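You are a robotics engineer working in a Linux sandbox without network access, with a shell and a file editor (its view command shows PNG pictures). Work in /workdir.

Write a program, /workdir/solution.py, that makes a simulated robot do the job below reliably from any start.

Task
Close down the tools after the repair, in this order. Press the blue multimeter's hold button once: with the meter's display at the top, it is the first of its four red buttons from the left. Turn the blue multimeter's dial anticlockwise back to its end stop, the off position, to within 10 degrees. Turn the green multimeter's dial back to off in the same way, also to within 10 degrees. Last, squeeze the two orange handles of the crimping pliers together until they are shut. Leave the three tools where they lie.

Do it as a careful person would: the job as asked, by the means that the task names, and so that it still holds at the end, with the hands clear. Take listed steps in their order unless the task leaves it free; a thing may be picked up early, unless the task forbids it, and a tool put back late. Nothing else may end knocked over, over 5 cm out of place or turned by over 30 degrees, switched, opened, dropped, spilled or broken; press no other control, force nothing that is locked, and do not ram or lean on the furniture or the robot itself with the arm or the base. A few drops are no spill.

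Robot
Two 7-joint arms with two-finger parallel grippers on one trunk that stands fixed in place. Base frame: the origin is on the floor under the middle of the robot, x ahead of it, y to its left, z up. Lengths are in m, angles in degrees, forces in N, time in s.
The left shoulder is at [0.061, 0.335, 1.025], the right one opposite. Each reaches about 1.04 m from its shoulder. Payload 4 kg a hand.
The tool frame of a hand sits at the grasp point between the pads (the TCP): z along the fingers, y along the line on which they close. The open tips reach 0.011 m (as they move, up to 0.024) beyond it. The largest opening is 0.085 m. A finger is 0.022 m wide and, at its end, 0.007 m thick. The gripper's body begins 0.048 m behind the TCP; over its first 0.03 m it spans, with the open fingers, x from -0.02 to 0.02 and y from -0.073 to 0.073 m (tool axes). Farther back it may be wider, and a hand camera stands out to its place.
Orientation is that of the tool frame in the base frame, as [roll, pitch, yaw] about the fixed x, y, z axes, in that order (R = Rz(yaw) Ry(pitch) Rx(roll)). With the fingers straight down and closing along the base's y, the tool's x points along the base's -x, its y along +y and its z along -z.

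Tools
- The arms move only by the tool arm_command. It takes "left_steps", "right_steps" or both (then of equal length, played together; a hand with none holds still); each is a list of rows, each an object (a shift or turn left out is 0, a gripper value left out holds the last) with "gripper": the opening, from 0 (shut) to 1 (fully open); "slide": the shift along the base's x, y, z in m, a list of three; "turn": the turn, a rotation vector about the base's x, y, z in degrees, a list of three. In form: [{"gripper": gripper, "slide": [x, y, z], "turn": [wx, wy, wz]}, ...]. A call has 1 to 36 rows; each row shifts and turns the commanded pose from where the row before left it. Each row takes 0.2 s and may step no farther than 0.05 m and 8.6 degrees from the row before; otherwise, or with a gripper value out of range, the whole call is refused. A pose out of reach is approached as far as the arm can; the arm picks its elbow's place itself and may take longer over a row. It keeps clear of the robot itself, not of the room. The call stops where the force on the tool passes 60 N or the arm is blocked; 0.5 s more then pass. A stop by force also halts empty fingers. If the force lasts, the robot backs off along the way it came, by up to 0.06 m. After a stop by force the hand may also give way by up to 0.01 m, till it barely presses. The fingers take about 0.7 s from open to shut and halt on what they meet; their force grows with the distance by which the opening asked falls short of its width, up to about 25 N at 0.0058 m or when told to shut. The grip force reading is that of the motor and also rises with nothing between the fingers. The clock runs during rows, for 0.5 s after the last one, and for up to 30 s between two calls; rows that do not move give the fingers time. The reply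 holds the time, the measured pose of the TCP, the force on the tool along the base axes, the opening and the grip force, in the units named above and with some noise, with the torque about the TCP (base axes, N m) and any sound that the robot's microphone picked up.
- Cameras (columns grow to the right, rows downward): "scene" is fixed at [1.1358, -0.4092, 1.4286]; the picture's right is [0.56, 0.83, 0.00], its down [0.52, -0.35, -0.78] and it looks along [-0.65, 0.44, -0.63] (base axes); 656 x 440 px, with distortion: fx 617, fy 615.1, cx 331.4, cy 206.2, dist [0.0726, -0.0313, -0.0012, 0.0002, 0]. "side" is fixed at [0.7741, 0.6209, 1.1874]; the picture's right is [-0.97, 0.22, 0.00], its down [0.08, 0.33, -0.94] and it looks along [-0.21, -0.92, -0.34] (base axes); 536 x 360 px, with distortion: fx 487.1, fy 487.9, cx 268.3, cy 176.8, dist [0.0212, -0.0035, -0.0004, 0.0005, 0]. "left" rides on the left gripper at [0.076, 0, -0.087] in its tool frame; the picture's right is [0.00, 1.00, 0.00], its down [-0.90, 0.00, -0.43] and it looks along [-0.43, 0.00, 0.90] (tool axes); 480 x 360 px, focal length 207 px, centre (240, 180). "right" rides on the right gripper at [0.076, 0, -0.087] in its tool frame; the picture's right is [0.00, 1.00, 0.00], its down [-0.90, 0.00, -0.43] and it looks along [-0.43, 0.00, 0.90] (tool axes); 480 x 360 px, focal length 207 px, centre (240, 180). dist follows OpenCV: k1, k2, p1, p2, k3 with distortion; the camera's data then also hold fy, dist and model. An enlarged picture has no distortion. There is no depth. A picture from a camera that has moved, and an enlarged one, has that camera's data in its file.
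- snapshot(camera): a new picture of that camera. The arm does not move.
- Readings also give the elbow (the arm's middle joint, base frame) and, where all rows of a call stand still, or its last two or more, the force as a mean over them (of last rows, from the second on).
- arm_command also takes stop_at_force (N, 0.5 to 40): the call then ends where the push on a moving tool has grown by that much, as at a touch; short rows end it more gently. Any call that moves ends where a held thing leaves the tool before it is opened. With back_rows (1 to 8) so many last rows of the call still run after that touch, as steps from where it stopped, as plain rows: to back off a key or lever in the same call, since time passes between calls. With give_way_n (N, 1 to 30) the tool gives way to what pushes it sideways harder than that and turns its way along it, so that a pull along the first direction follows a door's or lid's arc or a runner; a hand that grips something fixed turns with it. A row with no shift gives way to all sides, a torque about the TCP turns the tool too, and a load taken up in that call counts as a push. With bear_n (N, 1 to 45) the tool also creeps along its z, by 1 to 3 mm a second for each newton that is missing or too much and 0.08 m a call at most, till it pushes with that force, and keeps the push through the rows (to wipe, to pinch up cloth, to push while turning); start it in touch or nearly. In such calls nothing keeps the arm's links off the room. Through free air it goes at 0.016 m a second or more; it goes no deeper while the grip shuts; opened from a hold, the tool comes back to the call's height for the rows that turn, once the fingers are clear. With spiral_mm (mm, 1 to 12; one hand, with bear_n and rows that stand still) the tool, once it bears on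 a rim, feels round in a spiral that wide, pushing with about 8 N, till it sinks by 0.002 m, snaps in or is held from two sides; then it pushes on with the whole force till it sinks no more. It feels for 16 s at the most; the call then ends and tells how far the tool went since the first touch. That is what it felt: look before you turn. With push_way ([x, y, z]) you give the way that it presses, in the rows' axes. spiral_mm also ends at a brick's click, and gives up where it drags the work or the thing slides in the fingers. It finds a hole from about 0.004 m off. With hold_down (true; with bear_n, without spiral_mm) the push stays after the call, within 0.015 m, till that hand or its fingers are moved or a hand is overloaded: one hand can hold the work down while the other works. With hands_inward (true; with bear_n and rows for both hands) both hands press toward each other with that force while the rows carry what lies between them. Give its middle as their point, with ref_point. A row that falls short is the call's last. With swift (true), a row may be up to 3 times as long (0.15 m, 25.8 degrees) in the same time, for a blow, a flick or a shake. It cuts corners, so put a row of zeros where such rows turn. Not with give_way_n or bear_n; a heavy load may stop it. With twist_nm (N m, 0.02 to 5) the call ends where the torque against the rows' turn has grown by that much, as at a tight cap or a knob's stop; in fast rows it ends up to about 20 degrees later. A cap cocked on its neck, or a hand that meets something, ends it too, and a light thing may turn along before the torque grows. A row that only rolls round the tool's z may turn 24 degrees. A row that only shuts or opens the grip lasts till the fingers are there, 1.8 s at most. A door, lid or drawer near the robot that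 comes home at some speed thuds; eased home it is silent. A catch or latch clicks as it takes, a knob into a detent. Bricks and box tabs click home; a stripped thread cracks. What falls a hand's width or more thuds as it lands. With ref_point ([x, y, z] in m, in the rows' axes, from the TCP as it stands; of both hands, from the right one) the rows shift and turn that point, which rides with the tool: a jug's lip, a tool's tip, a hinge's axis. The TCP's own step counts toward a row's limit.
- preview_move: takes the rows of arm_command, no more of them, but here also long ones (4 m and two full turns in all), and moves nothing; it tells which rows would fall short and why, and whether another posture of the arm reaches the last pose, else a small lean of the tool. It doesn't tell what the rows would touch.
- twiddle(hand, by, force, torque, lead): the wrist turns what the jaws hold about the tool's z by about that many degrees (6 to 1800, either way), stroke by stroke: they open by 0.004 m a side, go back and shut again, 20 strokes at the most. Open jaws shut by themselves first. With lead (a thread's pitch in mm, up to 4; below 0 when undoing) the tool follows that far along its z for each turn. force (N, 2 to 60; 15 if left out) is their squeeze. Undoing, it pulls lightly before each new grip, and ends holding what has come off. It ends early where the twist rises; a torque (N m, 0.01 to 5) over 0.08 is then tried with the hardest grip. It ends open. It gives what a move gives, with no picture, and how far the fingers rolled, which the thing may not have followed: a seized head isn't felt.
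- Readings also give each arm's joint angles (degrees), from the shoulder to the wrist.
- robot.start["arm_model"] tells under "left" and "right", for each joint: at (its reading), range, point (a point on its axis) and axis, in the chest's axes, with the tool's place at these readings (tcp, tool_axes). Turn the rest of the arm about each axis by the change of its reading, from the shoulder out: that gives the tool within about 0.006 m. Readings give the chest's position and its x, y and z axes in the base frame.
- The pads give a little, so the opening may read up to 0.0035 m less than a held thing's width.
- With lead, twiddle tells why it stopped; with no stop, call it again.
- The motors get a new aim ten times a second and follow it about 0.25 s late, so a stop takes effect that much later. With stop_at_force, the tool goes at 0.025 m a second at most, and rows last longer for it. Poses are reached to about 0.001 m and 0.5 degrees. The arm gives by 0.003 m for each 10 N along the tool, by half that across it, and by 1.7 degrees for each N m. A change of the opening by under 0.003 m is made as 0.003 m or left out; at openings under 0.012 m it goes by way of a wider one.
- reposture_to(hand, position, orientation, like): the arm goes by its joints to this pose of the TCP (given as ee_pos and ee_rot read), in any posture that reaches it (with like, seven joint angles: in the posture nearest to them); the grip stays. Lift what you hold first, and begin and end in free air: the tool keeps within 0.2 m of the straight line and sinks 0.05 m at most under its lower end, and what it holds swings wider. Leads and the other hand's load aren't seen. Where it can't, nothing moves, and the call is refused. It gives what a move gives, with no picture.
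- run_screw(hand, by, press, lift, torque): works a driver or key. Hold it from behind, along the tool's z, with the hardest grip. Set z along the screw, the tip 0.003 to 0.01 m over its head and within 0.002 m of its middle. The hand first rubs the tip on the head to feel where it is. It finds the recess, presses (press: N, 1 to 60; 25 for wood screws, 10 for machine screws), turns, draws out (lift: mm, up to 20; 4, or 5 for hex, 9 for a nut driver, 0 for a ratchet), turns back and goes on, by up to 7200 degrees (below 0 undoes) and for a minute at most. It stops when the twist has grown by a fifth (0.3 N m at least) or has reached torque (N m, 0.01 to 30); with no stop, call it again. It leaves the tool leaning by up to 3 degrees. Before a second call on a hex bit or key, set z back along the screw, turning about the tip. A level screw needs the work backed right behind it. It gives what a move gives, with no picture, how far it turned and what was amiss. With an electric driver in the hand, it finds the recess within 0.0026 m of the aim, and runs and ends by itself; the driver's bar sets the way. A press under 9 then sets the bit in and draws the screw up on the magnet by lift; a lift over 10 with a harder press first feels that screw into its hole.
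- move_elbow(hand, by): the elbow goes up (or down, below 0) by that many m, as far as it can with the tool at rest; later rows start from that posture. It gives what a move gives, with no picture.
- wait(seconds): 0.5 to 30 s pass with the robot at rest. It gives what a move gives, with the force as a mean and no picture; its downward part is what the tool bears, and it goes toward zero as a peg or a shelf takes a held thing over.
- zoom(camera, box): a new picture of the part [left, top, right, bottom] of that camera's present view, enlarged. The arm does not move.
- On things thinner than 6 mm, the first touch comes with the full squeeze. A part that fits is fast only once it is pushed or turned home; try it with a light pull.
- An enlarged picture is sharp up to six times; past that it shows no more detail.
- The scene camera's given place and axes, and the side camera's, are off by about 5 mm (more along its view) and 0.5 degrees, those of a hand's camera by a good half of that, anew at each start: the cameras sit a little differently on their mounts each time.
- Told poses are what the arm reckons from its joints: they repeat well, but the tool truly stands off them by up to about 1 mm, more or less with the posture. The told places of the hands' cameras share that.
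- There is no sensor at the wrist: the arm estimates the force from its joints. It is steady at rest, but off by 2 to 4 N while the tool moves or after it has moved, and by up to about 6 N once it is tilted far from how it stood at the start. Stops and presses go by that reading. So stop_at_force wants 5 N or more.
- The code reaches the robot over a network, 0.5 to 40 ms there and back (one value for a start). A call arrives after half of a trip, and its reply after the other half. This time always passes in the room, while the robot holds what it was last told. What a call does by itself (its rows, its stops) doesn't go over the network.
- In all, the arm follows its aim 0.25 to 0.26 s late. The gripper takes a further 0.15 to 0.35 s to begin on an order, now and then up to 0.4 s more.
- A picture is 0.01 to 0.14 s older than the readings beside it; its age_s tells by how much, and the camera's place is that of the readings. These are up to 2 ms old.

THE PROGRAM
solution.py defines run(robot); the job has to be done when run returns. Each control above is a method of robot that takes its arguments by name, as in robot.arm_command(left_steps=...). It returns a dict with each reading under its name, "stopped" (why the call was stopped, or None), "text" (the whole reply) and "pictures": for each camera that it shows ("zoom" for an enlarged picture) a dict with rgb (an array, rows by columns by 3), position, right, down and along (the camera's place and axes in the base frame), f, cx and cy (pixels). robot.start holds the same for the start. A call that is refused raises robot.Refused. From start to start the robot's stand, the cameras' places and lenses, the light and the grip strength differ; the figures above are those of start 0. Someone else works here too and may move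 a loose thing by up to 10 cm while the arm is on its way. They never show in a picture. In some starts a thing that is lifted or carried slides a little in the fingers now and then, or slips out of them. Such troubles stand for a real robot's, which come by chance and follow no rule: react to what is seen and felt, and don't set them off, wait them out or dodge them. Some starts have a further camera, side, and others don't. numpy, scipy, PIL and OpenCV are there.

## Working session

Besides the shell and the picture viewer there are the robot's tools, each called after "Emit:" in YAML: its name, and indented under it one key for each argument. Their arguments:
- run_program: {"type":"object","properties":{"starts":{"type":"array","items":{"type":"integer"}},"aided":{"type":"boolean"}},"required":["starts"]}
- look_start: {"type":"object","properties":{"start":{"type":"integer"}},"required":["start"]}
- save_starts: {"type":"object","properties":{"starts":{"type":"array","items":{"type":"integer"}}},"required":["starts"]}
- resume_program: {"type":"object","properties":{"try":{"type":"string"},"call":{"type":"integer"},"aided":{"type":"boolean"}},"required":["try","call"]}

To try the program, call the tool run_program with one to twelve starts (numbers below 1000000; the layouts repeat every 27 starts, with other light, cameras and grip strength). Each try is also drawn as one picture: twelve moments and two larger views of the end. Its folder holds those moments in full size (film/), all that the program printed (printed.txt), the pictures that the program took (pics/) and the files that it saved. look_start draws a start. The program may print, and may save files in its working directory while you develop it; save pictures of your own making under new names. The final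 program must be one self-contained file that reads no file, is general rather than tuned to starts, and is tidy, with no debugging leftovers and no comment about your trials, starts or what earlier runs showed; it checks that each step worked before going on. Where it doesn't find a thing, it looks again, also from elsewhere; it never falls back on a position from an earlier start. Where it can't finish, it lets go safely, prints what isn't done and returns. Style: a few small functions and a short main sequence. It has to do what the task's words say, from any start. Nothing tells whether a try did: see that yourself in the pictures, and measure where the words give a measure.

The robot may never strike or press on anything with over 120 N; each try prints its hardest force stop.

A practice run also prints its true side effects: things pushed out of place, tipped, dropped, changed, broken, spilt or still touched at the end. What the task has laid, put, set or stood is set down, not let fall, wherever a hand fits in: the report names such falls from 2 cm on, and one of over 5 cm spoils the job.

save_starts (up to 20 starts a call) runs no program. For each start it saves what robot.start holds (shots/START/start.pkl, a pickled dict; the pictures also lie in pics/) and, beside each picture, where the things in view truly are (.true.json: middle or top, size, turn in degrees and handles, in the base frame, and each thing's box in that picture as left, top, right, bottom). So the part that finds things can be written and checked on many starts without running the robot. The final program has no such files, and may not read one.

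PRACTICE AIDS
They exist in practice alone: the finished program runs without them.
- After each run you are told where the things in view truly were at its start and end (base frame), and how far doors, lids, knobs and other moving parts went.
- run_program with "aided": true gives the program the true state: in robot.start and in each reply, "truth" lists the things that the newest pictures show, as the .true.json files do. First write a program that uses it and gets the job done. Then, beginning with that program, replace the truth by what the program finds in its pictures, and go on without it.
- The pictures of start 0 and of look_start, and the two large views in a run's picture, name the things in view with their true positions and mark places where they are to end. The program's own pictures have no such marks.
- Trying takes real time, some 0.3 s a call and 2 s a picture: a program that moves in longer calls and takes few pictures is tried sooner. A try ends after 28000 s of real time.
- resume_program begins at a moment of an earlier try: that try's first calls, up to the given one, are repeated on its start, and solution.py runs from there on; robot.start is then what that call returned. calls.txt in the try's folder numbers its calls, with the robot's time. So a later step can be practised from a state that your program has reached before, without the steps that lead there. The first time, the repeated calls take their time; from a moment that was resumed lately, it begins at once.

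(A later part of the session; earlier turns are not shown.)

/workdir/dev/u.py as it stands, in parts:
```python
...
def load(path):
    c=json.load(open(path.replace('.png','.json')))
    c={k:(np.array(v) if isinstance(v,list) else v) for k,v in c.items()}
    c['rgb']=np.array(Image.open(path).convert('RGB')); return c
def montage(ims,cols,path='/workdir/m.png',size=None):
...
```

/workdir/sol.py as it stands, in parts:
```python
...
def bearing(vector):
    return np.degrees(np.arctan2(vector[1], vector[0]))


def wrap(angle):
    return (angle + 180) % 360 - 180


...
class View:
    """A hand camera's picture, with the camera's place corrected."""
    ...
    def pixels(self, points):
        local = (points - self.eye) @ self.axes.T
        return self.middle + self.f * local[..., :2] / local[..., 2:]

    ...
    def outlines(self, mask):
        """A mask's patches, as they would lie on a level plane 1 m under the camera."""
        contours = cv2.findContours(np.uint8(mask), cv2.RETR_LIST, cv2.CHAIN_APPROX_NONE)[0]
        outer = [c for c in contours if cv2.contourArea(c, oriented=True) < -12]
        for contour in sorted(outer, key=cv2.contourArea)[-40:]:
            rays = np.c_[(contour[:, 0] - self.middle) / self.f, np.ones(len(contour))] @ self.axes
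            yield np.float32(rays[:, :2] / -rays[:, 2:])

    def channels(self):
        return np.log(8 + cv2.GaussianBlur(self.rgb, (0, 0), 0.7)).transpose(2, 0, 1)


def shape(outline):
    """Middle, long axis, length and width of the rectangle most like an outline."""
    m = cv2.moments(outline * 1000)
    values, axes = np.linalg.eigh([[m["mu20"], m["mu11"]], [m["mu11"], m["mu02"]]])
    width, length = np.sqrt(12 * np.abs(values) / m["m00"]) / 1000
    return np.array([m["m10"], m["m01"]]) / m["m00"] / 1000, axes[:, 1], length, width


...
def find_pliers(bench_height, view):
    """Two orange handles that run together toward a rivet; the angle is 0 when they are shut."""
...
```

```bash
cd /workdir && cat sol.py
```

```text
"""Close down the bench tools: press HOLD, turn both meters off, shut the pliers.

Every step measures its tool from above with a hand camera, acts, and measures again.
Lengths are in m and angles in degrees. A tool's own frame has x along it (toward a
meter's display or the pliers' jaws), y to its left and z up.
"""
from collections import namedtuple
from functools import partial
from itertools import combinations, permutations, product

import cv2
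import numpy as np
from numpy.linalg import norm
from scipy.ndimage import map_coordinates
from scipy.spatial.transform import Rotation

# Gripper and hand camera, in the tool frame.
WIDEST, PAD_HALF_WIDTH, PAD_THICKNESS, PAD_ROUNDING = 0.085, 0.011, 0.007, 0.004
CAMERA_PLACE, CAMERA_PITCH = np.array([0.076, 0.0, -0.087]), 25.5

# Multimeter, from the dial's middle on its face.
METER_HEIGHT, BUTTON_ROW, BUTTON_PITCH, BUTTON_TOP = 0.038, 0.043, 0.0168, 0.0032
RING_RADIUS, BAR_TOP, HOLSTER_HALF_WIDTH = 0.0225, 0.014, 0.042
Grip = namedtuple("Grip", "width height setback")
BAR_SIDES, BAR_ENDS = Grip(0.008, 0.007, 0.005), Grip(0.039, 0.004, 0.003)
DISPLAY = (0.075, 0.030, 0.040)  # areas: x of the middle, half length, half width
READOUT = (0.074, 0.011, 0.028)

# Pliers, from the rivet at half their height.
PLIERS_HALF_HEIGHT, HANDLE_LENGTH, HANDLE_WIDTH, HANDLE_RADIUS = 0.008, 0.096, 0.023, 0.087
SHUT_SPREAD, SQUEEZE_AT = 22.0, 0.038
JAWS = (0.022, 0.035, 0.030)

UP = np.array([0.0, 0.0, 1.0])
LOOK_HEIGHT, HOVER = 0.21, 0.022
REST = (0.50, 0.05, 0.03)  # from a shoulder: ahead, outward, up
LOOKOUTS = [(0.61, -0.33, 0.0), (0.61, -0.1, 0.0), (0.74, -0.22, 0.02), (0.52, -0.2, 0.04),
            (0.66, 0.15, 0.02)]
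TRIES = 5

Thing = namedtuple("Thing", "place heading angle view")
Pose = namedtuple("Pose", "tcp rot")


class Failed(Exception):
    """A step cannot be finished."""


# ---------------------------------------------------------------- geometry

def bearing(vector):
    return np.degrees(np.arctan2(vector[1], vector[0]))


def wrap(angle):
    return (angle + 180) % 360 - 180


def on(thing, x, y, z=0.0):
    """Base-frame points for coordinates in a thing's own frame."""
    turn = Rotation.from_euler("z", thing.heading, degrees=True).as_matrix()
    return thing.place + np.stack(np.broadcast_arrays(x, y, z), -1) @ turn.T


def attitude(heading, tilt, lean=0.0):
    """Fingers down with the camera toward heading, tilted that way and leant to the left."""
    return Rotation.from_euler("ZXY", [heading, lean + 180, tilt], degrees=True)


def tip_length(opening):
    """How far the fingertips, which swing on links, stand beyond the TCP."""
    return np.sqrt(0.0572 ** 2 - (opening / 2 - 0.0058) ** 2) - 0.0332


def placing(tool_point, point, rot):
    return Pose(point - rot.apply(tool_point), rot)


def raised(pose, by):
    return Pose(pose.tcp + by * UP, pose.rot)


# ---------------------------------------------------------------- seeing

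class View:
    """A hand camera's picture, with the camera's place corrected."""

    def __init__(self, picture, correction):
        self.rgb = np.asarray(picture["rgb"], np.float32)
        self.axes = np.array([picture[key] for key in ("right", "down", "along")])
        self.eye = picture["position"] + correction @ self.axes
        self.f, self.middle = picture["f"], np.array([picture["cx"], picture["cy"]]) - 0.5

    def pixels(self, points):
        local = (points - self.eye) @ self.axes.T
        return self.middle + self.f * local[..., :2] / local[..., 2:]

    def colours(self, points):
        """Red, green and blue at these points, as logarithms."""
        where = np.moveaxis(self.pixels(points), -1, 0)[::-1]
        return np.log(8 + np.array([map_coordinates(self.rgb[..., k], where, order=1, mode="nearest")
                                    for k in range(3)]))

    def outlines(self, mask):
        """A mask's patches, as they would lie on a level plane 1 m under the camera."""
        contours = cv2.findContours(np.uint8(mask), cv2.RETR_LIST, cv2.CHAIN_APPROX_NONE)[0]
        outer = [c for c in contours if cv2.contourArea(c, oriented=True) < -12]
        for contour in sorted(outer, key=cv2.contourArea)[-40:]:
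            rays = np.c_[(contour[:, 0] - self.middle) / self.f, np.ones(len(contour))] @ self.axes
            yield np.float32(rays[:, :2] / -rays[:, 2:])

    def channels(self):
        return np.log(8 + cv2.GaussianBlur(self.rgb, (0, 0), 0.7)).transpose(2, 0, 1)


def shape(outline):
    """Middle, long axis, length and width of the rectangle most like an outline."""
    m = cv2.moments(outline * 1000)
    values, axes = np.linalg.eigh([[m["mu20"], m["mu11"]], [m["mu11"], m["mu02"]]])
    width, length = np.sqrt(12 * np.abs(values) / m["m00"]) / 1000
    return np.array([m["m10"], m["m01"]]) / m["m00"] / 1000, axes[:, 1], length, width


def button_rows(view):
    """Meter poses suggested by four red patches in an even row; their pitch gives the depth."""
    red, green, blue = view.channels()
    redness = np.minimum(red + blue - 2 * green, 1.5 * (red - blue))
    steps = np.array([1.5, 0.5, -0.5, -1.5])
    for level in (0.55, 0.4, 0.7, 0.28, 0.9):
        shapes = [shape(cv2.convexHull(o)) for o in view.outlines(redness > level)]
        middles, lengths = np.array([s[0] for s in shapes]), np.array([s[2] for s in shapes])
        for first, last in permutations(middles, 2):
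            pitch = norm(first - last) / 3
            gaps = norm(middles - np.linspace(first, last, 4)[:, None], axis=2)
            row = gaps.argmin(1)
            if gaps.min(1).max() < 0.06 * pitch and np.abs(lengths[row] / pitch - 0.8).max() < 0.2:
                left = steps @ middles[row] / (steps @ steps)
                middle = view.eye + np.r_[middles[row].mean(0), -1] * BUTTON_PITCH / norm(left)
                buttons = Thing(middle, bearing(left) - 90, None, view)
                yield buttons._replace(place=on(buttons, -BUTTON_ROW, 0, -BUTTON_TOP / 2))


def round_dial(meter, radii, height):
    """Colours on circles round the dial, for each degree clockwise from OFF."""
    angles = np.radians(np.arange(360))[:, None]
    return meter.view.colours(on(meter, radii * np.sin(angles), radii * np.cos(angles), height))


def dial_angle(meter):
    """How far clockwise from OFF the dial's white mark points, or None if it isn't seen."""
    mark = np.percentile(round_dial(meter, np.linspace(0.012, 0.018, 9), BAR_TOP).min(0), 25, axis=1)
    mark -= np.median(mark)
    near = mark.argmax() + np.arange(-12, 13)
    if mark.max() < 0.3:
        return None
    return wrap(np.average(near, weights=np.maximum(mark[near % 360] - mark.max() / 2, 0)) - 90) + 90


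def find_meter(colour, view):
    for meter in button_rows(view):
        disc, ring = round_dial(meter, np.array([0.7, 1.0]) * RING_RADIUS, 0.0)[2].T
        sides = on(meter, np.linspace(-0.01, 0.02, 9)[:, None], np.array([-1, 1]) * HOLSTER_HALF_WIDTH)
        _, green, blue = view.colours(sides)
        holster = "green" if np.median(green - blue) > 0 else "blue"
        angle = dial_angle(meter)
        if holster == colour and np.percentile(ring - disc, 30) > 0.2 and angle is not None:
            return meter._replace(angle=angle)
    return None


def find_pliers(bench_height, view):
    """Two orange handles that run together toward a rivet; the angle is 0 when they are shut."""
    red, green, blue = view.channels()
    depth = view.eye[2] - bench_height - PLIERS_HALF_HEIGHT
    found = []
    for level in np.arange(0.5, 1.8, 0.05):
        shapes = [shape(o * depth) for o in view.outlines((red - blue > level) & (green - blue > 0.12))]
        handles = [s for s in shapes if abs(s[2] - HANDLE_LENGTH) < 0.008 and abs(s[3] - HANDLE_WIDTH) < 0.006]
        for one, other in combinations(handles, 2):
            half, middle = (one[0] - other[0]) / 2, (one[0] + other[0]) / 2
            heading = bearing(half) - 90
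            slants = [wrap(2 * (bearing(s[1]) - heading)) / 2 for s in (one, other)]
            if norm(half) < 0.7 * HANDLE_RADIUS and abs(sum(slants)) < 8:
                pliers = Thing(view.eye + np.r_[middle, -depth], heading + 180 * (slants[0] > slants[1]),
                               abs(slants[0] - slants[1]) - SHUT_SPREAD, view)
                rivet = on(pliers, np.sqrt(HANDLE_RADIUS ** 2 - half @ half), 0)
                misfit = norm(np.subtract([one[2:], other[2:]], [HANDLE_LENGTH, HANDLE_WIDTH]))
                found.append((misfit, pliers._replace(place=rivet)))
    return min(found, key=lambda entry: entry[0])[1] if found else None


def likeness(before, after, area, slack=0.003):
    """Correlation of the fine detail in an area of a thing between two sightings."""
    def detail(thing, margin):
        x, y = (np.arange(-half - margin, half + margin, 0.0005) for half in area[1:])
        grey = np.float32(thing.view.colours(on(thing, area[0] + x[:, None], y)).mean(0))
        return cv2.GaussianBlur(grey, (0, 0), 1.5) - cv2.GaussianBlur(grey, (0, 0), 5)
    return cv2.matchTemplate(detail(after, slack), detail(before, 0), cv2.TM_CCOEFF_NORMED).max()


def pad_edges(opening):
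    """Tool-frame points on the open pads' outline, and the directions that lead off the pads."""
    tip, flat = tip_length(opening), PAD_HALF_WIDTH - PAD_ROUNDING
    crest = np.array([0.83, 0.0, 0.56])
    edges = []
    for side, share in product((-1, 1), np.linspace(0.05, 0.95, 8)):
        y = side * opening / 2
        edges += [([flat * (2 * share - 1), y, tip], [0, -side, 0]),
                  ([-PAD_HALF_WIDTH, y, tip - PAD_ROUNDING - 0.02 * share], [0, -side, 0]),
                  ([flat, y + side * share * PAD_THICKNESS, tip - PAD_ROUNDING] + PAD_ROUNDING * crest, crest)]
    return np.array(edges, float).transpose(1, 0, 2)


def camera_error(view, pose, opening):
    """The camera's shift that lays the pads' outline on their dark edges, and how well it fits."""
    points, outward = (pose.rot.apply(part) for part in pad_edges(opening))
    best = np.zeros(3)
    for step, count, gap in ((0.001, 12, 0.0008), (0.0002, 8, 0.0003)):
        shifts = best + step * np.array(list(product(range(-count, count + 1), repeat=3)))
        seen = pose.tcp + points - (shifts @ view.axes)[:, None]
        contrast = (view.colours(seen + gap * outward) - view.colours(seen - gap * outward)).mean(0)
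        fit = np.tanh(1.5 * contrast).mean(1)
        best = shifts[fit.argmax()]
    return best, fit.max()


# ---------------------------------------------------------------- moving

class Hand:
    """One arm with its gripper and camera."""

    def __init__(self, robot, side):
        self.robot, self.side, self.reply = robot, side, robot.start
        self.correction = np.zeros(3)
        model = robot.start["arm_model"][side]
        shoulder, elbow, wrist = np.array(model["point"])[[1, 3, 5]]
        self.shoulder = shoulder + robot.start["chest position"]
        self.span = norm(elbow - shoulder) + norm(wrist - elbow)
        self.length = norm(model["tcp"] - wrist)
        self.unwinding = -np.sign(model["at"][6]) * np.array(model["axis"][6])

    @property
    def pose(self):
        return Pose(np.array(self.reply[self.side + "_ee_pos"]),
                    Rotation.from_euler("xyz", self.reply[self.side + "_ee_rot"], degrees=True))

    @property
    def opening(self):
        return self.reply[self.side + "_width"]

    def reaches(self, pose):
        wrist = pose.tcp + HOVER * UP - pose.rot.apply([0, 0, self.length])
        return norm(wrist - self.shoulder) < self.span - 0.008

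    def play(self, rows, **options):
        """Run rows; False if they were stopped."""
        self.reply = self.robot.arm_command(**{self.side + "_steps": rows}, **options)
        return not self.reply["stopped"]

    def travel(self, shift, turn=(0, 0, 0), step=0.035, swing=7.0, **options):
        count = int(np.ceil(max(norm(shift) / step, norm(turn) / swing, 1)))
        row = {"slide": (np.array(shift) / count).tolist(), "turn": (np.array(turn) / count).tolist()}
        return self.play([row] * min(count, 35) + [{}], **options)

    def move(self, pose, within=0.0012, **options):
        """Go to a pose and take out what error is left; False if something is in the way."""
        for _ in range(3):
            turn = (pose.rot * self.pose.rot.inv()).as_rotvec(degrees=True)
            if norm(pose.tcp - self.pose.tcp) < within and norm(turn) < 1.5:
                break
            if not self.travel(pose.tcp - self.pose.tcp, turn, **options):
                return False
        return norm(pose.tcp - self.pose.tcp) < within + 0.002

    def lower(self, pose):
        return self.move(pose, within=0.002, step=0.003, stop_at_force=9)

    def grip(self, opening, rise=0.0):
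        self.play([{"gripper": float(np.clip(opening / WIDEST, 0, 1)), "slide": [0, 0, float(rise)]}, {}, {}])

    def let_go(self):
        self.grip(self.opening + 0.012)
        self.travel(HOVER * UP, step=0.008)

    def station(self, offset):
        """Look straight down from a place given from the shoulder."""
        tcp = self.shoulder + np.multiply(offset, [1, np.sign(self.shoulder[1]), 1])
        if self.pose.tcp[2] < tcp[2] - 0.05:
            self.move(Pose(np.r_[self.pose.tcp[:2] - [0.05, 0], tcp[2] - 0.03], attitude(0, 35)), within=0.02)
        return self.move(Pose(tcp, attitude(0, CAMERA_PITCH)), within=0.01)

    def look(self):
        return View(self.robot.snapshot(camera=self.side)["pictures"][self.side], self.correction)

    def zoom(self, pixel, times=2.0):
        size = np.array(self.robot.start["pictures"][self.side]["rgb"].shape[1::-1])
        corner = np.clip(pixel - size / times / 2, 0, size - size / times)
        box = [int(value) for value in (*corner, *(corner + size / times))]
        return View(self.robot.zoom(camera=self.side, box=box)["pictures"]["zoom"], self.correction)

    def get_ready(self):
        """Swing the camera to the far side, where tilting lifts it, and calibrate it on the pads."""
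        self.grip(WIDEST)
        self.travel(np.zeros(3), 90 * self.unwinding)
        for offset in [REST] + LOOKOUTS:
            self.station(offset)
            error, fit = camera_error(self.zoom(self.look().pixels(self.pose.tcp)), self.pose, self.opening)
            if fit > 0.35:
                self.correction = error
                self.station(REST)
                return
        raise Failed(f"the {self.side} camera does not show the fingertips clearly")


def bring_out(hands, hand):
    """Make this the working hand, first in the list, with the other one out of its way."""
    hands.sort(key=lambda other: other is not hand)
    hands[1].station(REST)


def search(hands, find):
    """Look over the bench from one place after another, in the whole view and in enlarged parts."""
    for offset, hand in product(LOOKOUTS, list(hands)):
        bring_out(hands, hand)
        hand.station(offset)
        hand.grip(WIDEST)
        view = hand.look()
        thing = find(view)
        for row, column in product((0.6, 1.1), (1.0, 0.5, 1.5)):
            thing = thing or find(hand.zoom(view.middle * [column, row]))
        if thing:
            return thing
    raise Failed("the tool is nowhere to be seen")


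def measure(hands, find, thing=None):
    """Measure a thing from right above with the nearer hand; search for it if it isn't there."""
    for aside in (0.0, 0.0, 0.025, -0.025, 0.05, -0.05):
        thing = thing or search(hands, find)
        hand = min(hands, key=lambda h: norm(thing.place - h.shoulder) - 0.03 * (h is hands[0]))
        bring_out(hands, hand)
        poses = [placing(CAMERA_PLACE, on(thing, 0, aside, LOOK_HEIGHT), attitude(bearing(thing.place - hand.shoulder), tilt))
                 for tilt in CAMERA_PITCH + np.arange(0, 31, 5)]
        hand.move(next(filter(hand.reaches, poses), poses[-1]), within=0.005)
        hand.grip(WIDEST)
        wide = hand.look()
        seen = find(hand.zoom(wide.pixels(thing.place), 1.6))
        if seen and norm(seen.place[:2] - thing.place[:2]) < 0.02:
            return seen
        thing = seen or find(wide)
    raise Failed("the tool cannot be measured from above")


def approach(hand, pose, opening, thing, area):
    """Hover over a pose; True if the thing still lies where it was measured."""
    hand.grip(opening)
    return hand.move(raised(pose, HOVER), step=0.02) and likeness(thing, thing._replace(view=hand.look()), area) > 0.5


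def first_in_reach(hand, poses):
    for pose in filter(hand.reaches, poses):
        return pose
    raise Failed("the tool is out of reach")


# ---------------------------------------------------------------- the steps

def press_poses(hand, meter):
    """One fingertip corner on HOLD, with the rest of the tip away from the next button."""
    button = on(meter, BUTTON_ROW, 1.5 * BUTTON_PITCH, BUTTON_TOP)
    outward = bearing(button - hand.shoulder)
    side = 1 if abs(wrap(meter.heading - outward)) < 90 else -1
    corner = [-PAD_HALF_WIDTH, side * PAD_THICKNESS, tip_length(0)]
    return (placing(corner, button, attitude(outward - 20 * side, tilt, 15 * side)) for tilt in range(28, 56, 3))


def push_button(hand, pose):
    """Push steadily, and deeper if there is no click, then lift off; easing up would press twice."""
    free = hand.travel(pose.tcp - 0.007 * UP - hand.pose.tcp, step=0.0015, stop_at_force=25)
    if free and "click" not in hand.reply.get("heard", ""):
        hand.travel(-0.004 * UP, step=0.0015, stop_at_force=15)
    hand.travel(0.04 * UP, step=0.01)


def press_hold(hands, find, meter):
    for _ in range(TRIES):
        hand = hands[0]
        pose = first_in_reach(hand, press_poses(hand, meter))
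        ready = approach(hand, pose, 0.0, meter, DISPLAY) and hand.lower(raised(pose, 0.007))
        if ready:
            push_button(hand, pose)
        before, meter = meter, measure(hands, find, meter)
        if ready and likeness(before, meter, READOUT, slack=0.001) < 0.75:
            return meter
    raise Failed("the display does not answer to the hold button")


def dial_pose(meter, quarter, tilt, turned=0.0):
    """The grip across the bar's sides (even quarters) or its ends (odd quarters)."""
    grip = (BAR_SIDES, BAR_ENDS)[quarter % 2]
    heading = meter.heading + 90 - meter.angle + turned + 90 * quarter
    lowest = on(meter._replace(heading=heading), -grip.setback, 0, grip.height)
    return placing([-PAD_HALF_WIDTH, 0, tip_length(grip.width)], lowest, attitude(heading, tilt))


def plan_stroke(hand, meter):
    """Pose, grip and turn of the next stroke, at the least tilt at which strokes lead to OFF."""
    turns = np.linspace(0, meter.angle, 2 + int(meter.angle / 4))
    for tilt in range(20, 57, 3):
        reach = np.array([[hand.reaches(dial_pose(meter, quarter, tilt, turn)) for turn in turns]
                          for quarter in range(4)])
        if (reach[:, 1:] & reach[:, :-1]).any(0).all():
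            runs = reach.cumprod(1).sum(1)
            quarter = runs.argmax()
            return dial_pose(meter, quarter, tilt), (BAR_SIDES, BAR_ENDS)[quarter % 2], turns[runs.max() - 1]
    raise Failed("the dial is out of reach")


def turn_off(hands, find, meter):
    for _ in range(2 * TRIES):
        if meter.angle < 4:
            return meter
        hand = hands[0]
        pose, grip, turn = plan_stroke(hand, meter)
        if approach(hand, pose, grip.width + 0.012, meter, DISPLAY) and hand.lower(pose):
            hand.grip(grip.width - 0.008)
            if abs(hand.opening - grip.width) < 0.005:
                hand.travel(np.zeros(3), turn * UP, swing=3.5, stop_at_force=20,
                            ref_point=(meter.place - hand.pose.tcp).tolist())
            hand.let_go()
        meter = measure(hands, find, meter)
    raise Failed(f"the dial stays {meter.angle:.0f} degrees from off")


def squeeze_poses(hand, pliers):
    """The open fingers astride the handles and just above the bench, the most upright first."""
    outward = bearing(pliers.place - hand.shoulder)
    heading = pliers.heading + 180 * (abs(wrap(pliers.heading - outward)) > 120)
    ahead, left = np.cos(np.radians(outward - heading)), np.sin(np.radians(outward - heading))
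    for slope in range(40):
        rot = attitude(heading, slope * ahead, np.clip(slope * left, -9, 9))
        corners = [[x, y, 0] for x in (-PAD_HALF_WIDTH, PAD_HALF_WIDTH) for y in (-0.05, 0.05)]
        height = 0.0025 - rot.apply(corners)[:, 2].min() - PLIERS_HALF_HEIGHT
        yield placing([0, 0, tip_length(WIDEST)], on(pliers, -SQUEEZE_AT, 0, height), rot)


def squeeze(hand):
    """Shut the fingers till they stall, rising as their tips swing down."""
    for opening in np.arange(WIDEST - 0.005, 0.04, -0.005):
        hand.grip(opening, rise=tip_length(opening) - tip_length(opening + 0.005))
        if hand.opening > opening + 0.007:
            break


def shut_pliers(hands, find, pliers):
    for _ in range(TRIES):
        hand = hands[0]
        pose = first_in_reach(hand, squeeze_poses(hand, pliers))
        ready = approach(hand, pose, WIDEST, pliers, JAWS) and hand.lower(pose)
        if ready:
            squeeze(hand)
            hand.let_go()
        pliers = measure(hands, find, pliers)
        if ready and pliers.angle < 2.5:
            return pliers
    raise Failed(f"the pliers stay {pliers.angle:.0f} degrees open")


def close_down(hands):
    """Do the steps in their order, yielding after each one."""
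    for hand in hands:
        hand.get_ready()
    blue, green = partial(find_meter, "blue"), partial(find_meter, "green")
    meter = press_hold(hands, blue, measure(hands, blue))
    yield
    meter = turn_off(hands, blue, meter)
    yield
    turn_off(hands, green, measure(hands, green))
    yield
    pliers = partial(find_pliers, meter.place[2] - METER_HEIGHT)
    shut_pliers(hands, pliers, measure(hands, pliers))
    yield


def run(robot):
    hands = [Hand(robot, "right"), Hand(robot, "left")]
    to_do = ["press the hold button", "turn the blue meter off", "turn the green meter off", "shut the pliers"]
    try:
        for _ in close_down(hands):
            print("Done:", to_do.pop(0))
    except (Failed, robot.Refused) as reason:
        print(f"Not done: {', '.join(to_do)} ({reason})")
        hands[0].let_go()
    hands[0].station(REST)
```

```bash
cd /workdir && cat dev/shim.py dev/u.py dev/head.py; ls . runs shots shots/0 shots/0/pics
```

```text
# ---- dev shim
import inspect as _i
_LOG=open('log.txt','w')
def _p(*a): print(*a,file=_LOG,flush=True)
def _fmt(v):
    if isinstance(v,Thing): return f"Thing({np.round(v.place,4).tolist()}, h={wrap(v.heading):.1f}, a={v.angle:.1f})"
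    if isinstance(v,Pose): return f"Pose({np.round(v.tcp,4).tolist()}, {np.round(wrap(v.rot.as_euler('xyz',degrees=True)-[180,0,0]),1).tolist()})"
    if isinstance(v,Grip): return str(v.width)
    if isinstance(v,tuple): return ' '.join(_fmt(x) for x in v)
    if isinstance(v,(np.ndarray,float,np.floating)): return str(np.round(v,4))
    return str(v)
def _wrap(n):
    f=globals()[n]
    def g(*a,**k):
        r=f(*a,**k); _p(n,'->',_fmt(r)); return r
    globals()[n]=g
for _n in('camera_error','search','measure','likeness','first_in_reach','plan_stroke','approach'): _wrap(_n)
_play=Hand.play
def _play2(s,rows,**o):
    r=_play(s,rows,**o); R=s.reply
    T={t['name']:t for t in R.get('truth',[])}
    _p('   ',s.side,'/'.join(f.function for f in _i.stack()[1:4][::-1]),len(rows),f"t={R['time_s']}",_fmt(s.pose),'F',R[s.side+'_contact_force'],'w',s.opening,'q46',R[s.side+'_joint angles'][3:],R.get('heard',''),R['stopped'] or '',[v for k,v in R.items() if 'reach' in k] or '',[T[k]['now'] for k in T if 'dial' in k or 'handle' in k] or '')
    return r
Hand.play=_play2
import numpy as np, cv2, pickle, json
from PIL import Image
def proj(c,P):
    d=np.asarray(P,float)-c['position']; z=d@np.asarray(c['along'])
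    x=(d@np.asarray(c['right']))/z; y=(d@np.asarray(c['down']))/z
    if 'dist' in c:
        k1,k2,p1,p2,k3=c['dist']; r=x*x+y*y; s=1+k1*r+k2*r*r+k3*r**3
        x,y=x*s+2*p1*x*y+p2*(r+2*x*x),y*s+p1*(r+2*y*y)+2*p2*x*y
    return np.stack([c['cx']+c['f']*x,c['cy']+c.get('fy',c['f'])*y],-1)
def rect(c,ctr,half,res,grid=0.01):
    n=int(2*half/res); a=(np.arange(n)-n/2+.5)*res
    X=ctr[0]-a[:,None]+0*a; Y=ctr[1]-a[None,:]+0*a[:,None]
    uv=proj(c,np.stack([X,Y,0*X+ctr[2]],-1)).astype(np.float32)-0.5
    im=cv2.remap(c['rgb'],uv[...,0],uv[...,1],cv2.INTER_CUBIC)
    if grid:
        o=im.copy()
        for k in range(-int(half/grid),int(half/grid)+1):
            p=int(n/2+k*grid/res); col=(255,255,0) if k==0 else (0,255,255)
            cv2.line(o,(p,0),(p,n),col); cv2.line(o,(0,p),(n,p),col)
        im=cv2.addWeighted(o,.4,im,.6,0)
    return im
def load(path):
    c=json.load(open(path.replace('.png','.json')))
    c={k:(np.array(v) if isinstance(v,list) else v) for k,v in c.items()}
    c['rgb']=np.array(Image.open(path).convert('RGB')); return c
def montage(ims,cols,path='/workdir/m.png',size=None):
    if size: ims=[cv2.resize(i,size,interpolation=cv2.INTER_AREA) for i in ims]
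    h=max(i.shape[0] for i in ims); w=max(i.shape[1] for i in ims)
    W=np.zeros((h*((len(ims)+cols-1)//cols),w*cols,3),np.uint8)
    for k,i in enumerate(ims):
        if i.ndim==2: i=np.dstack([i]*3)
        W[h*(k//cols):h*(k//cols)+i.shape[0],w*(k%cols):w*(k%cols)+i.shape[1]]=i
    Image.fromarray(W).save(path)
import numpy as np, pickle
from scipy.spatial.transform import Rotation as Rot

def frame(az, tilt, roll=0):
    return Rot.from_euler('z', az, degrees=True)*Rot.from_euler('x', roll, degrees=True)*Rot.from_euler('y', -tilt, degrees=True)*Rot.from_euler('x',180,degrees=True)
def tipz(w): return 0.024-0.0572+np.sqrt(0.0572**2-(w/2-0.0058)**2)
class D:
    def __init__(s,robot):
        s.robot=robot; s.r=robot.start; s.pics={}; s.T={}; s.note(s.r); s.cams={}
    def note(s,r):
        for t in r.get('truth',[]): s.T[t['name']]=t
    def pose(s,h):
        return np.array(s.r[h+'_ee_pos']), Rot.from_euler('xyz',s.r[h+'_ee_rot'],degrees=True)
    def cmd(s,h,rows,tag='',**kw):
        s.r=s.robot.arm_command(**{h+'_steps':rows},**kw); s.note(s.r)
        o='left' if h=='right' else 'right'
        print(tag,' | '.join(l.replace(h+'_','') for l in s.r['text'].split('\n') if not l.startswith((o,'chest',h+'_elbow',h+' joints allow'))),'STOP',s.r['stopped'])
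        return s.r
    def go(s,h,p,R,g=None,step=0.04,**kw):
        p0,R0=s.pose(h)
        d=np.array(p)-p0; w=(R*R0.inv()).as_rotvec(degrees=True)
        n=int(max(1,np.ceil(np.linalg.norm(d)/step),np.ceil(np.linalg.norm(w)/8)))
        row={'slide':(d/n).tolist(),'turn':(w/n).tolist()}
        if g is not None: row['gripper']=g
        return s.cmd(h,[row]*n,f'go {h} {np.round(p,4)}',**kw)
    def snap(s,name,cam):
        r=s.robot.snapshot(camera=cam); s.note(r); c=s.pics[name]=s.cams[cam]=r['pictures'][cam]
        if cam in('left','right'): c['ee']=(s.r[cam+'_ee_pos'],s.r[cam+'_ee_rot'],s.r[cam+'_width'])
        return c
    def zoomat(s,name,cam,p,k):
        if cam not in s.cams: s.snap(cam,cam)
        c=s.cams[cam]
        H,W=c['rgb'].shape[:2]
        d=np.array(p)-c['position']; z=d@c['along']
        u,v=c['cx']+c['f']*(d@c['right'])/z,c['cy']+c['f']*(d@c['down'])/z
        w,h=W/k/2,H/k/2
        u=np.clip(u,w,W-w); v=np.clip(v,h,H-h)
        r=s.robot.zoom(camera=cam,box=[int(u-w),int(v-h),int(u+w),int(v+h)]); s.note(r)
        s.pics[name]=r['pictures']['zoom']
    def save(s): pickle.dump(s.pics,open('pics.pkl','wb'))
.:
dev
m.png
pics
runs
shots
sol.py
solution.py
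start0
tab.py

runs:
002_start0
003_start0
004_start0
005_start0
006_start0
007_start0
008_start3
009_start3
010_start3
011_start3
012_start3
013_start0
013_start2
014_start2
014_start3
014_start5

shots:
0
1
10
11
12
13
2
3
4
5
6
7
8
9

shots/0:
pics
start.pkl

shots/0/pics:
000_left.json
000_left.png
000_left.true.json
000_right.json
000_right.png
000_right.true.json
000_scene.json
000_scene.png
000_scene.true.json
000_side.json
000_side.png
000_side.true.json
```

View /workdir/start0/pics/000_scene.png

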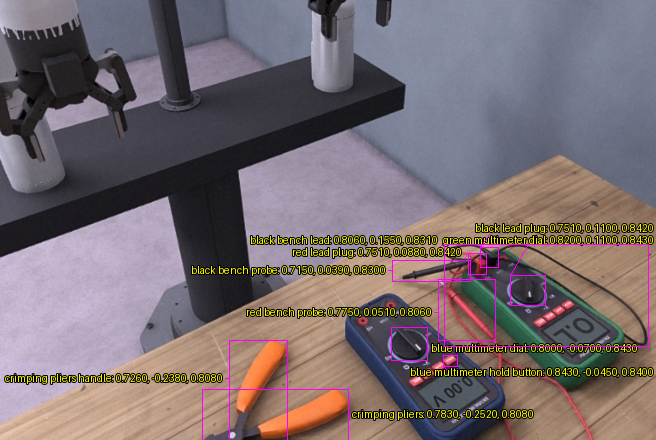

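```bash
cd /workdir && cat > dev/t1.py <<'E'
import sys; sys.path[:0]=['/workdir','/workdir/dev']
from u import *
P=pickle.load(open('runs/003_start0/pics.pkl','rb')); Q=pickle.load(open('runs/005_start0/pics.pkl','rb'))
print({k:(v['rgb'].shape,round(v['f']),np.round(v['position'],3).tolist()) for k,v in P.items()})
print({k:(v['rgb'].shape,round(v['f']),np.round(v['position'],3).tolist()) for k,v in Q.items()})
montage([P[k]['rgb'] for k in('top','top_blue','pl','pl_z')]+[Q[k]['rgb'] for k in('pl5','pl6')],3,size=(480,360))
E
python3 dev/t1.py
```

```text
{'top': ((360, 480, 3), 207, [0.79, -0.065, 1.114]), 'top_blue': ((360, 480, 3), 414, [0.79, -0.065, 1.114]), 'top_dial': ((360, 480, 3), 1035, [0.79, -0.065, 1.114]), 'low': ((360, 480, 3), 207, [0.792, -0.062, 1.033]), 'low_dial': ((360, 480, 3), 517, [0.792, -0.062, 1.033]), 'scene_tip': ((444, 656, 3), 1858, [1.136, -0.409, 1.429]), 'side_tip': ((357, 536, 3), 1453, [0.774, 0.621, 1.187]), 'pl': ((360, 480, 3), 207, [0.771, -0.239, 1.061]), 'pl_z': ((360, 480, 3), 414, [0.771, -0.239, 1.061])}
{'before': ((360, 480, 3), 207, [0.804, 0.112, 1.064]), 'side': ((360, 536, 3), 487, [0.774, 0.621, 1.187]), 'green multimeter dial-4590a': ((357, 536, 3), 971, [0.774, 0.621, 1.187]), 'scene': ((440, 656, 3), 617, [1.136, -0.409, 1.429]), 'green multimeter dial-4590b': ((444, 656, 3), 1867, [1.136, -0.409, 1.429]), 'green multimeter dial-4590c': ((357, 536, 3), 971, [0.774, 0.621, 1.187]), 'green multimeter dial-4545a': ((357, 536, 3), 971, [0.774, 0.621, 1.187]), 'green multimeter dial-4545b': ((444, 656, 3), 1879, [1.136, -0.409, 1.429]), 'green multimeter dial-4545c': ((357, 536, 3), 971, [0.774, 0.621, 1.187]), 'after2': ((360, 480, 3), 207, [0.803, 0.112, 1.062]), 'pl0': ((360, 480, 3), 207, [0.771, -0.241, 1.06]), 'pl1':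 ((360, 480, 3), 207, [0.778, -0.326, 0.951]), 'pl2': ((357, 536, 3), 1453, [0.774, 0.621, 1.187]), 'pl3': ((357, 536, 3), 1453, [0.774, 0.621, 1.187]), 'pl4': ((360, 480, 3), 207, [0.777, -0.329, 0.911]), 'pl5': ((360, 480, 3), 207, [0.771, -0.239, 1.061]), 'pl6': ((360, 480, 3), 414, [0.771, -0.239, 1.06])}
```

View /workdir/m.png

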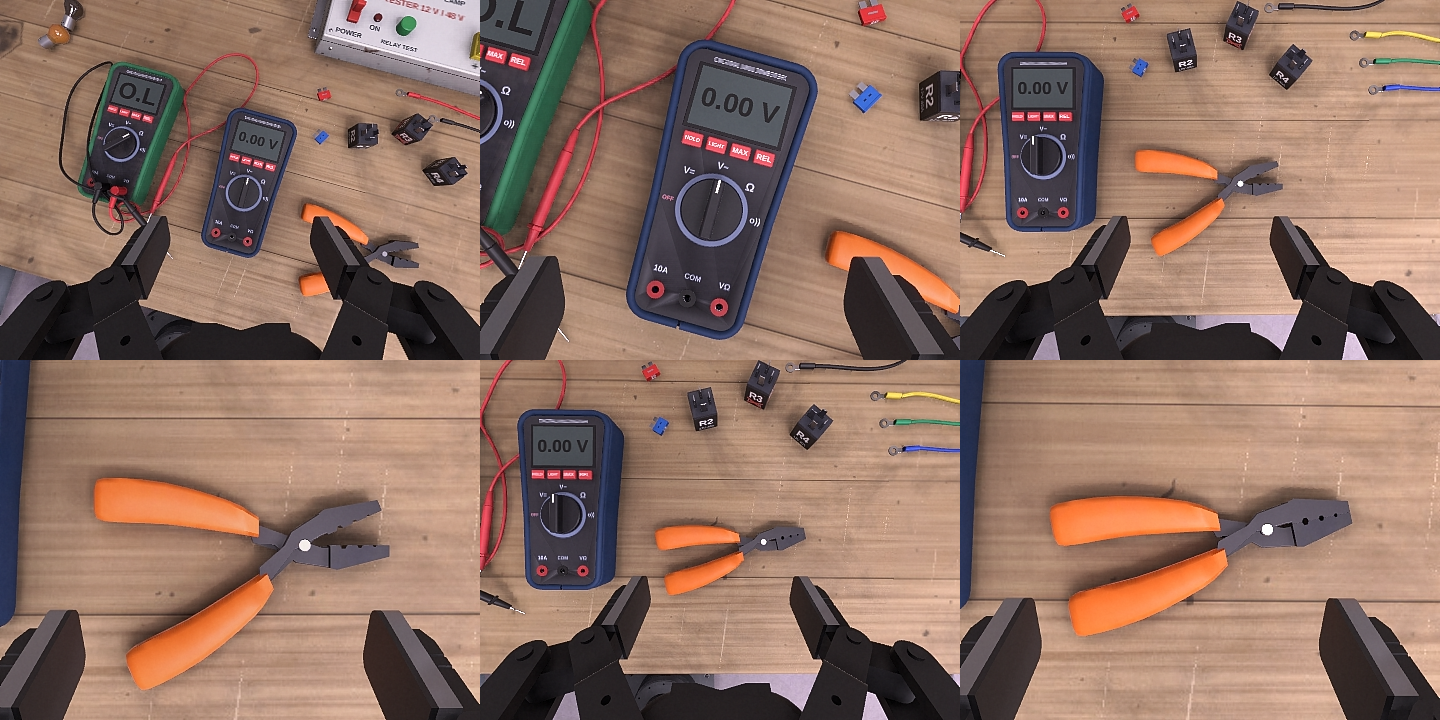

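```bash
cd /workdir && sed -i 's/m = cv2.moments(outline \* 1000)/m = cv2.moments(np.float32(outline * 1000))/' sol.py && cat > dev/t2.py <<'E'
import sys; sys.path[:0]=['/workdir','/workdir/dev']
from u import *
from sol import *
P=pickle.load(open('runs/003_start0/pics.pkl','rb')); Q=pickle.load(open('runs/005_start0/pics.pkl','rb'))
for n,c in (('pl',P['pl']),('pl_z',P['pl_z']),('pl5',Q['pl5']),('pl6',Q['pl6'])):
    v=View(c,np.zeros(3)); red,green,blue=v.channels(); depth=v.eye[2]-0.808
    print(n)
    for level in np.arange(0.6,1.5,0.1):
        sh=[shape(o*depth) for o in v.outlines((red-blue>level)&(green-blue>0.12))]
        print('  %.1f'%level,[(np.round(s[0]+v.eye[:2],4).tolist(),round(float(wrap(2*bearing(s[1]))/2),1),round(float(s[2]),4),round(float(s[3]),4)) for s in sh if .07<s[2]<.13 and s[3]<.04])
    t=find_pliers(0.8,v); print(t and t[:3])
ims=[]
for k in('top','low','pl'):
    v=View(P[k],np.zeros(3)); red,green,blue=v.channels()
    r=np.minimum(red + blue - 2 * green, 1.5 * (red - blue))
    u,w=v.pixels(np.array([0.843,-0.07,0.84])).astype(int)
    ims+=[P[k]['rgb'][w-30:w+30,u-40:u+40],np.uint8(np.clip(r*255,0,255))[w-30:w+30,u-40:u+40],np.uint8(np.clip((np.exp(red)-np.exp(green))*1.5,0,255))[w-30:w+30,u-40:u+40]]
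montage([cv2.resize(i,None,fx=5,fy=5,interpolation=cv2.INTER_NEAREST) for i in ims],3)
E
python3 dev/t2.py
```

```text
pl
  0.6 [([0.9473, -0.4853], 86.4, 0.0954, 0.009), ([0.791, -0.2067], 80.3, 0.0975, 0.0258), ([0.713, -0.2231], -56.6, 0.0967, 0.0266)]
  0.7 [([0.9473, -0.4813], 86.0, 0.0889, 0.0083), ([0.7911, -0.2065], 80.3, 0.0967, 0.0251), ([0.7128, -0.2229], -56.7, 0.0958, 0.0257)]
  0.8 [([0.7912, -0.2064], 80.1, 0.0952, 0.0244), ([0.7126, -0.2227], -56.8, 0.0948, 0.0246)]
  0.9 [([0.7124, -0.2222], -56.8, 0.0942, 0.0235), ([0.7913, -0.2062], 80.4, 0.0945, 0.0235)]
  1.0 [([0.7933, -0.1985], 83.5, 0.08, 0.0236), ([0.7117, -0.2193], -55.3, 0.095, 0.0216)]
  1.1 [([0.7952, -0.1949], 86.1, 0.0818, 0.0236), ([0.7128, -0.2187], -55.7, 0.0978, 0.0182)]
  1.2 [([0.7978, -0.1908], 88.6, 0.081, 0.0192), ([0.7142, -0.2187], -56.9, 0.0973, 0.015)]
  1.3 [([0.7147, -0.2178], -57.6, 0.0945, 0.0126)]
  1.4 [([0.7154, -0.217], -58.3, 0.0912, 0.0097)]
(array([ 0.76737056, -0.28991851,  0.808     ]), np.float64(-78.40611694703807), np.float64(21.00509983310559))
pl_z
  0.6 [([0.7911, -0.2066], 80.3, 0.0972, 0.025), ([0.7129, -0.223], -56.6, 0.0963, 0.0258)]
  0.7 [([0.7911, -0.2064], 80.3, 0.0967, 0.0246), ([0.7129, -0.2229], -56.5, 0.0957, 0.0251)]
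  0.8 [([0.7125, -0.2225], -56.6, 0.0953, 0.0241), ([0.7912, -0.2064], 80.3, 0.0959, 0.0242)]
  0.9 [([0.7935, -0.1982], 82.9, 0.0879, 0.0261), ([0.7124, -0.2195], -55.5, 0.0988, 0.0218)]
  1.0 [([0.795, -0.1957], 84.1, 0.0893, 0.0268), ([0.714, -0.2194], -56.3, 0.1007, 0.0186)]
  1.1 [([0.797, -0.1915], 86.7, 0.0841, 0.0255), ([0.7154, -0.2187], -57.8, 0.0968, 0.014)]
  1.2 [([0.8006, -0.1874], 87.9, 0.0843, 0.0176), ([0.7163, -0.2183], -58.3, 0.0943, 0.0119)]
  1.3 [([0.8015, -0.1827], 89.6, 0.078, 0.0186), ([0.7176, -0.2185], -59.0, 0.0919, 0.0094)]
  1.4 [([0.7187, -0.2187], -59.6, 0.0899, 0.0073)]
(array([ 0.76739977, -0.29004117,  0.808     ]), np.float64(-78.40594570424219), np.float64(21.127988784794525))
pl5
  0.6 [([0.9466, -0.4851], 86.5, 0.0937, 0.0093), ([0.7748, -0.2081], -87.9, 0.0976, 0.0258), ([0.7291, -0.218], -68.8, 0.0966, 0.0265)]
  0.7 [([0.9465, -0.484], 86.4, 0.0933, 0.0084), ([0.7748, -0.2079], -87.7, 0.0964, 0.0252), ([0.7291, -0.218], -68.8, 0.0956, 0.0256)]
  0.8 [([0.7748, -0.208], -87.7, 0.0957, 0.0243), ([0.729, -0.2178], -68.8, 0.0948, 0.025)]
  0.9 [([0.7748, -0.2079], -87.7, 0.0946, 0.0237), ([0.7289, -0.2175], -68.7, 0.0941, 0.0241)]
  1.0 [([0.7288, -0.2165], -68.2, 0.0929, 0.023), ([0.7749, -0.2077], -87.9, 0.0939, 0.0228)]
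  1.1 [([0.7764, -0.1976], -82.8, 0.0839, 0.0227), ([0.7284, -0.2141], -67.2, 0.0923, 0.0217)]
  1.2 [([0.7785, -0.1943], -81.1, 0.0867, 0.0176), ([0.7288, -0.212], -66.7, 0.0941, 0.0193)]
  1.3 [([0.73, -0.2111], -67.0, 0.0956, 0.016)]
  1.4 [([0.7319, -0.2113], -68.3, 0.0975, 0.0126)]
(array([ 0.76932843, -0.29470559,  0.808     ]), np.float64(-77.96080071105938), np.float64(-2.9605115527102157))
pl6
  0.6 [([0.7752, -0.2081], -87.8, 0.0974, 0.0249), ([0.7293, -0.2179], -68.8, 0.0966, 0.0256)]
  0.7 [([0.7752, -0.208], -87.7, 0.0965, 0.0246), ([0.7293, -0.2178], -68.8, 0.096, 0.0251)]
  0.8 [([0.7752, -0.208], -87.7, 0.0961, 0.0242), ([0.7292, -0.2177], -68.7, 0.0957, 0.0245)]
  0.9 [([0.7291, -0.2175], -68.7, 0.0956, 0.0238), ([0.7752, -0.2078], -87.7, 0.0954, 0.0238)]
  1.0 [([0.7764, -0.2], -85.3, 0.0918, 0.026), ([0.7289, -0.2171], -68.9, 0.0947, 0.0232)]
  1.1 [([0.7772, -0.1975], -84.2, 0.09, 0.0257), ([0.729, -0.2127], -67.1, 0.0966, 0.0215)]
  1.2 [([0.7798, -0.1934], -81.0, 0.0889, 0.0184), ([0.7302, -0.2109], -67.1, 0.0961, 0.0187)]
  1.3 [([0.7809, -0.1916], -82.0, 0.089, 0.0162), ([0.7326, -0.2118], -68.8, 0.0976, 0.0135)]
  1.4 [([0.7809, -0.1861], -82.0, 0.0868, 0.0158), ([0.734, -0.2125], -69.8, 0.0965, 0.0108)]
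(array([ 0.76939013, -0.29462345,  0.808     ]), np.float64(-78.11372022890907), np.float64(-2.993121709096897))
```

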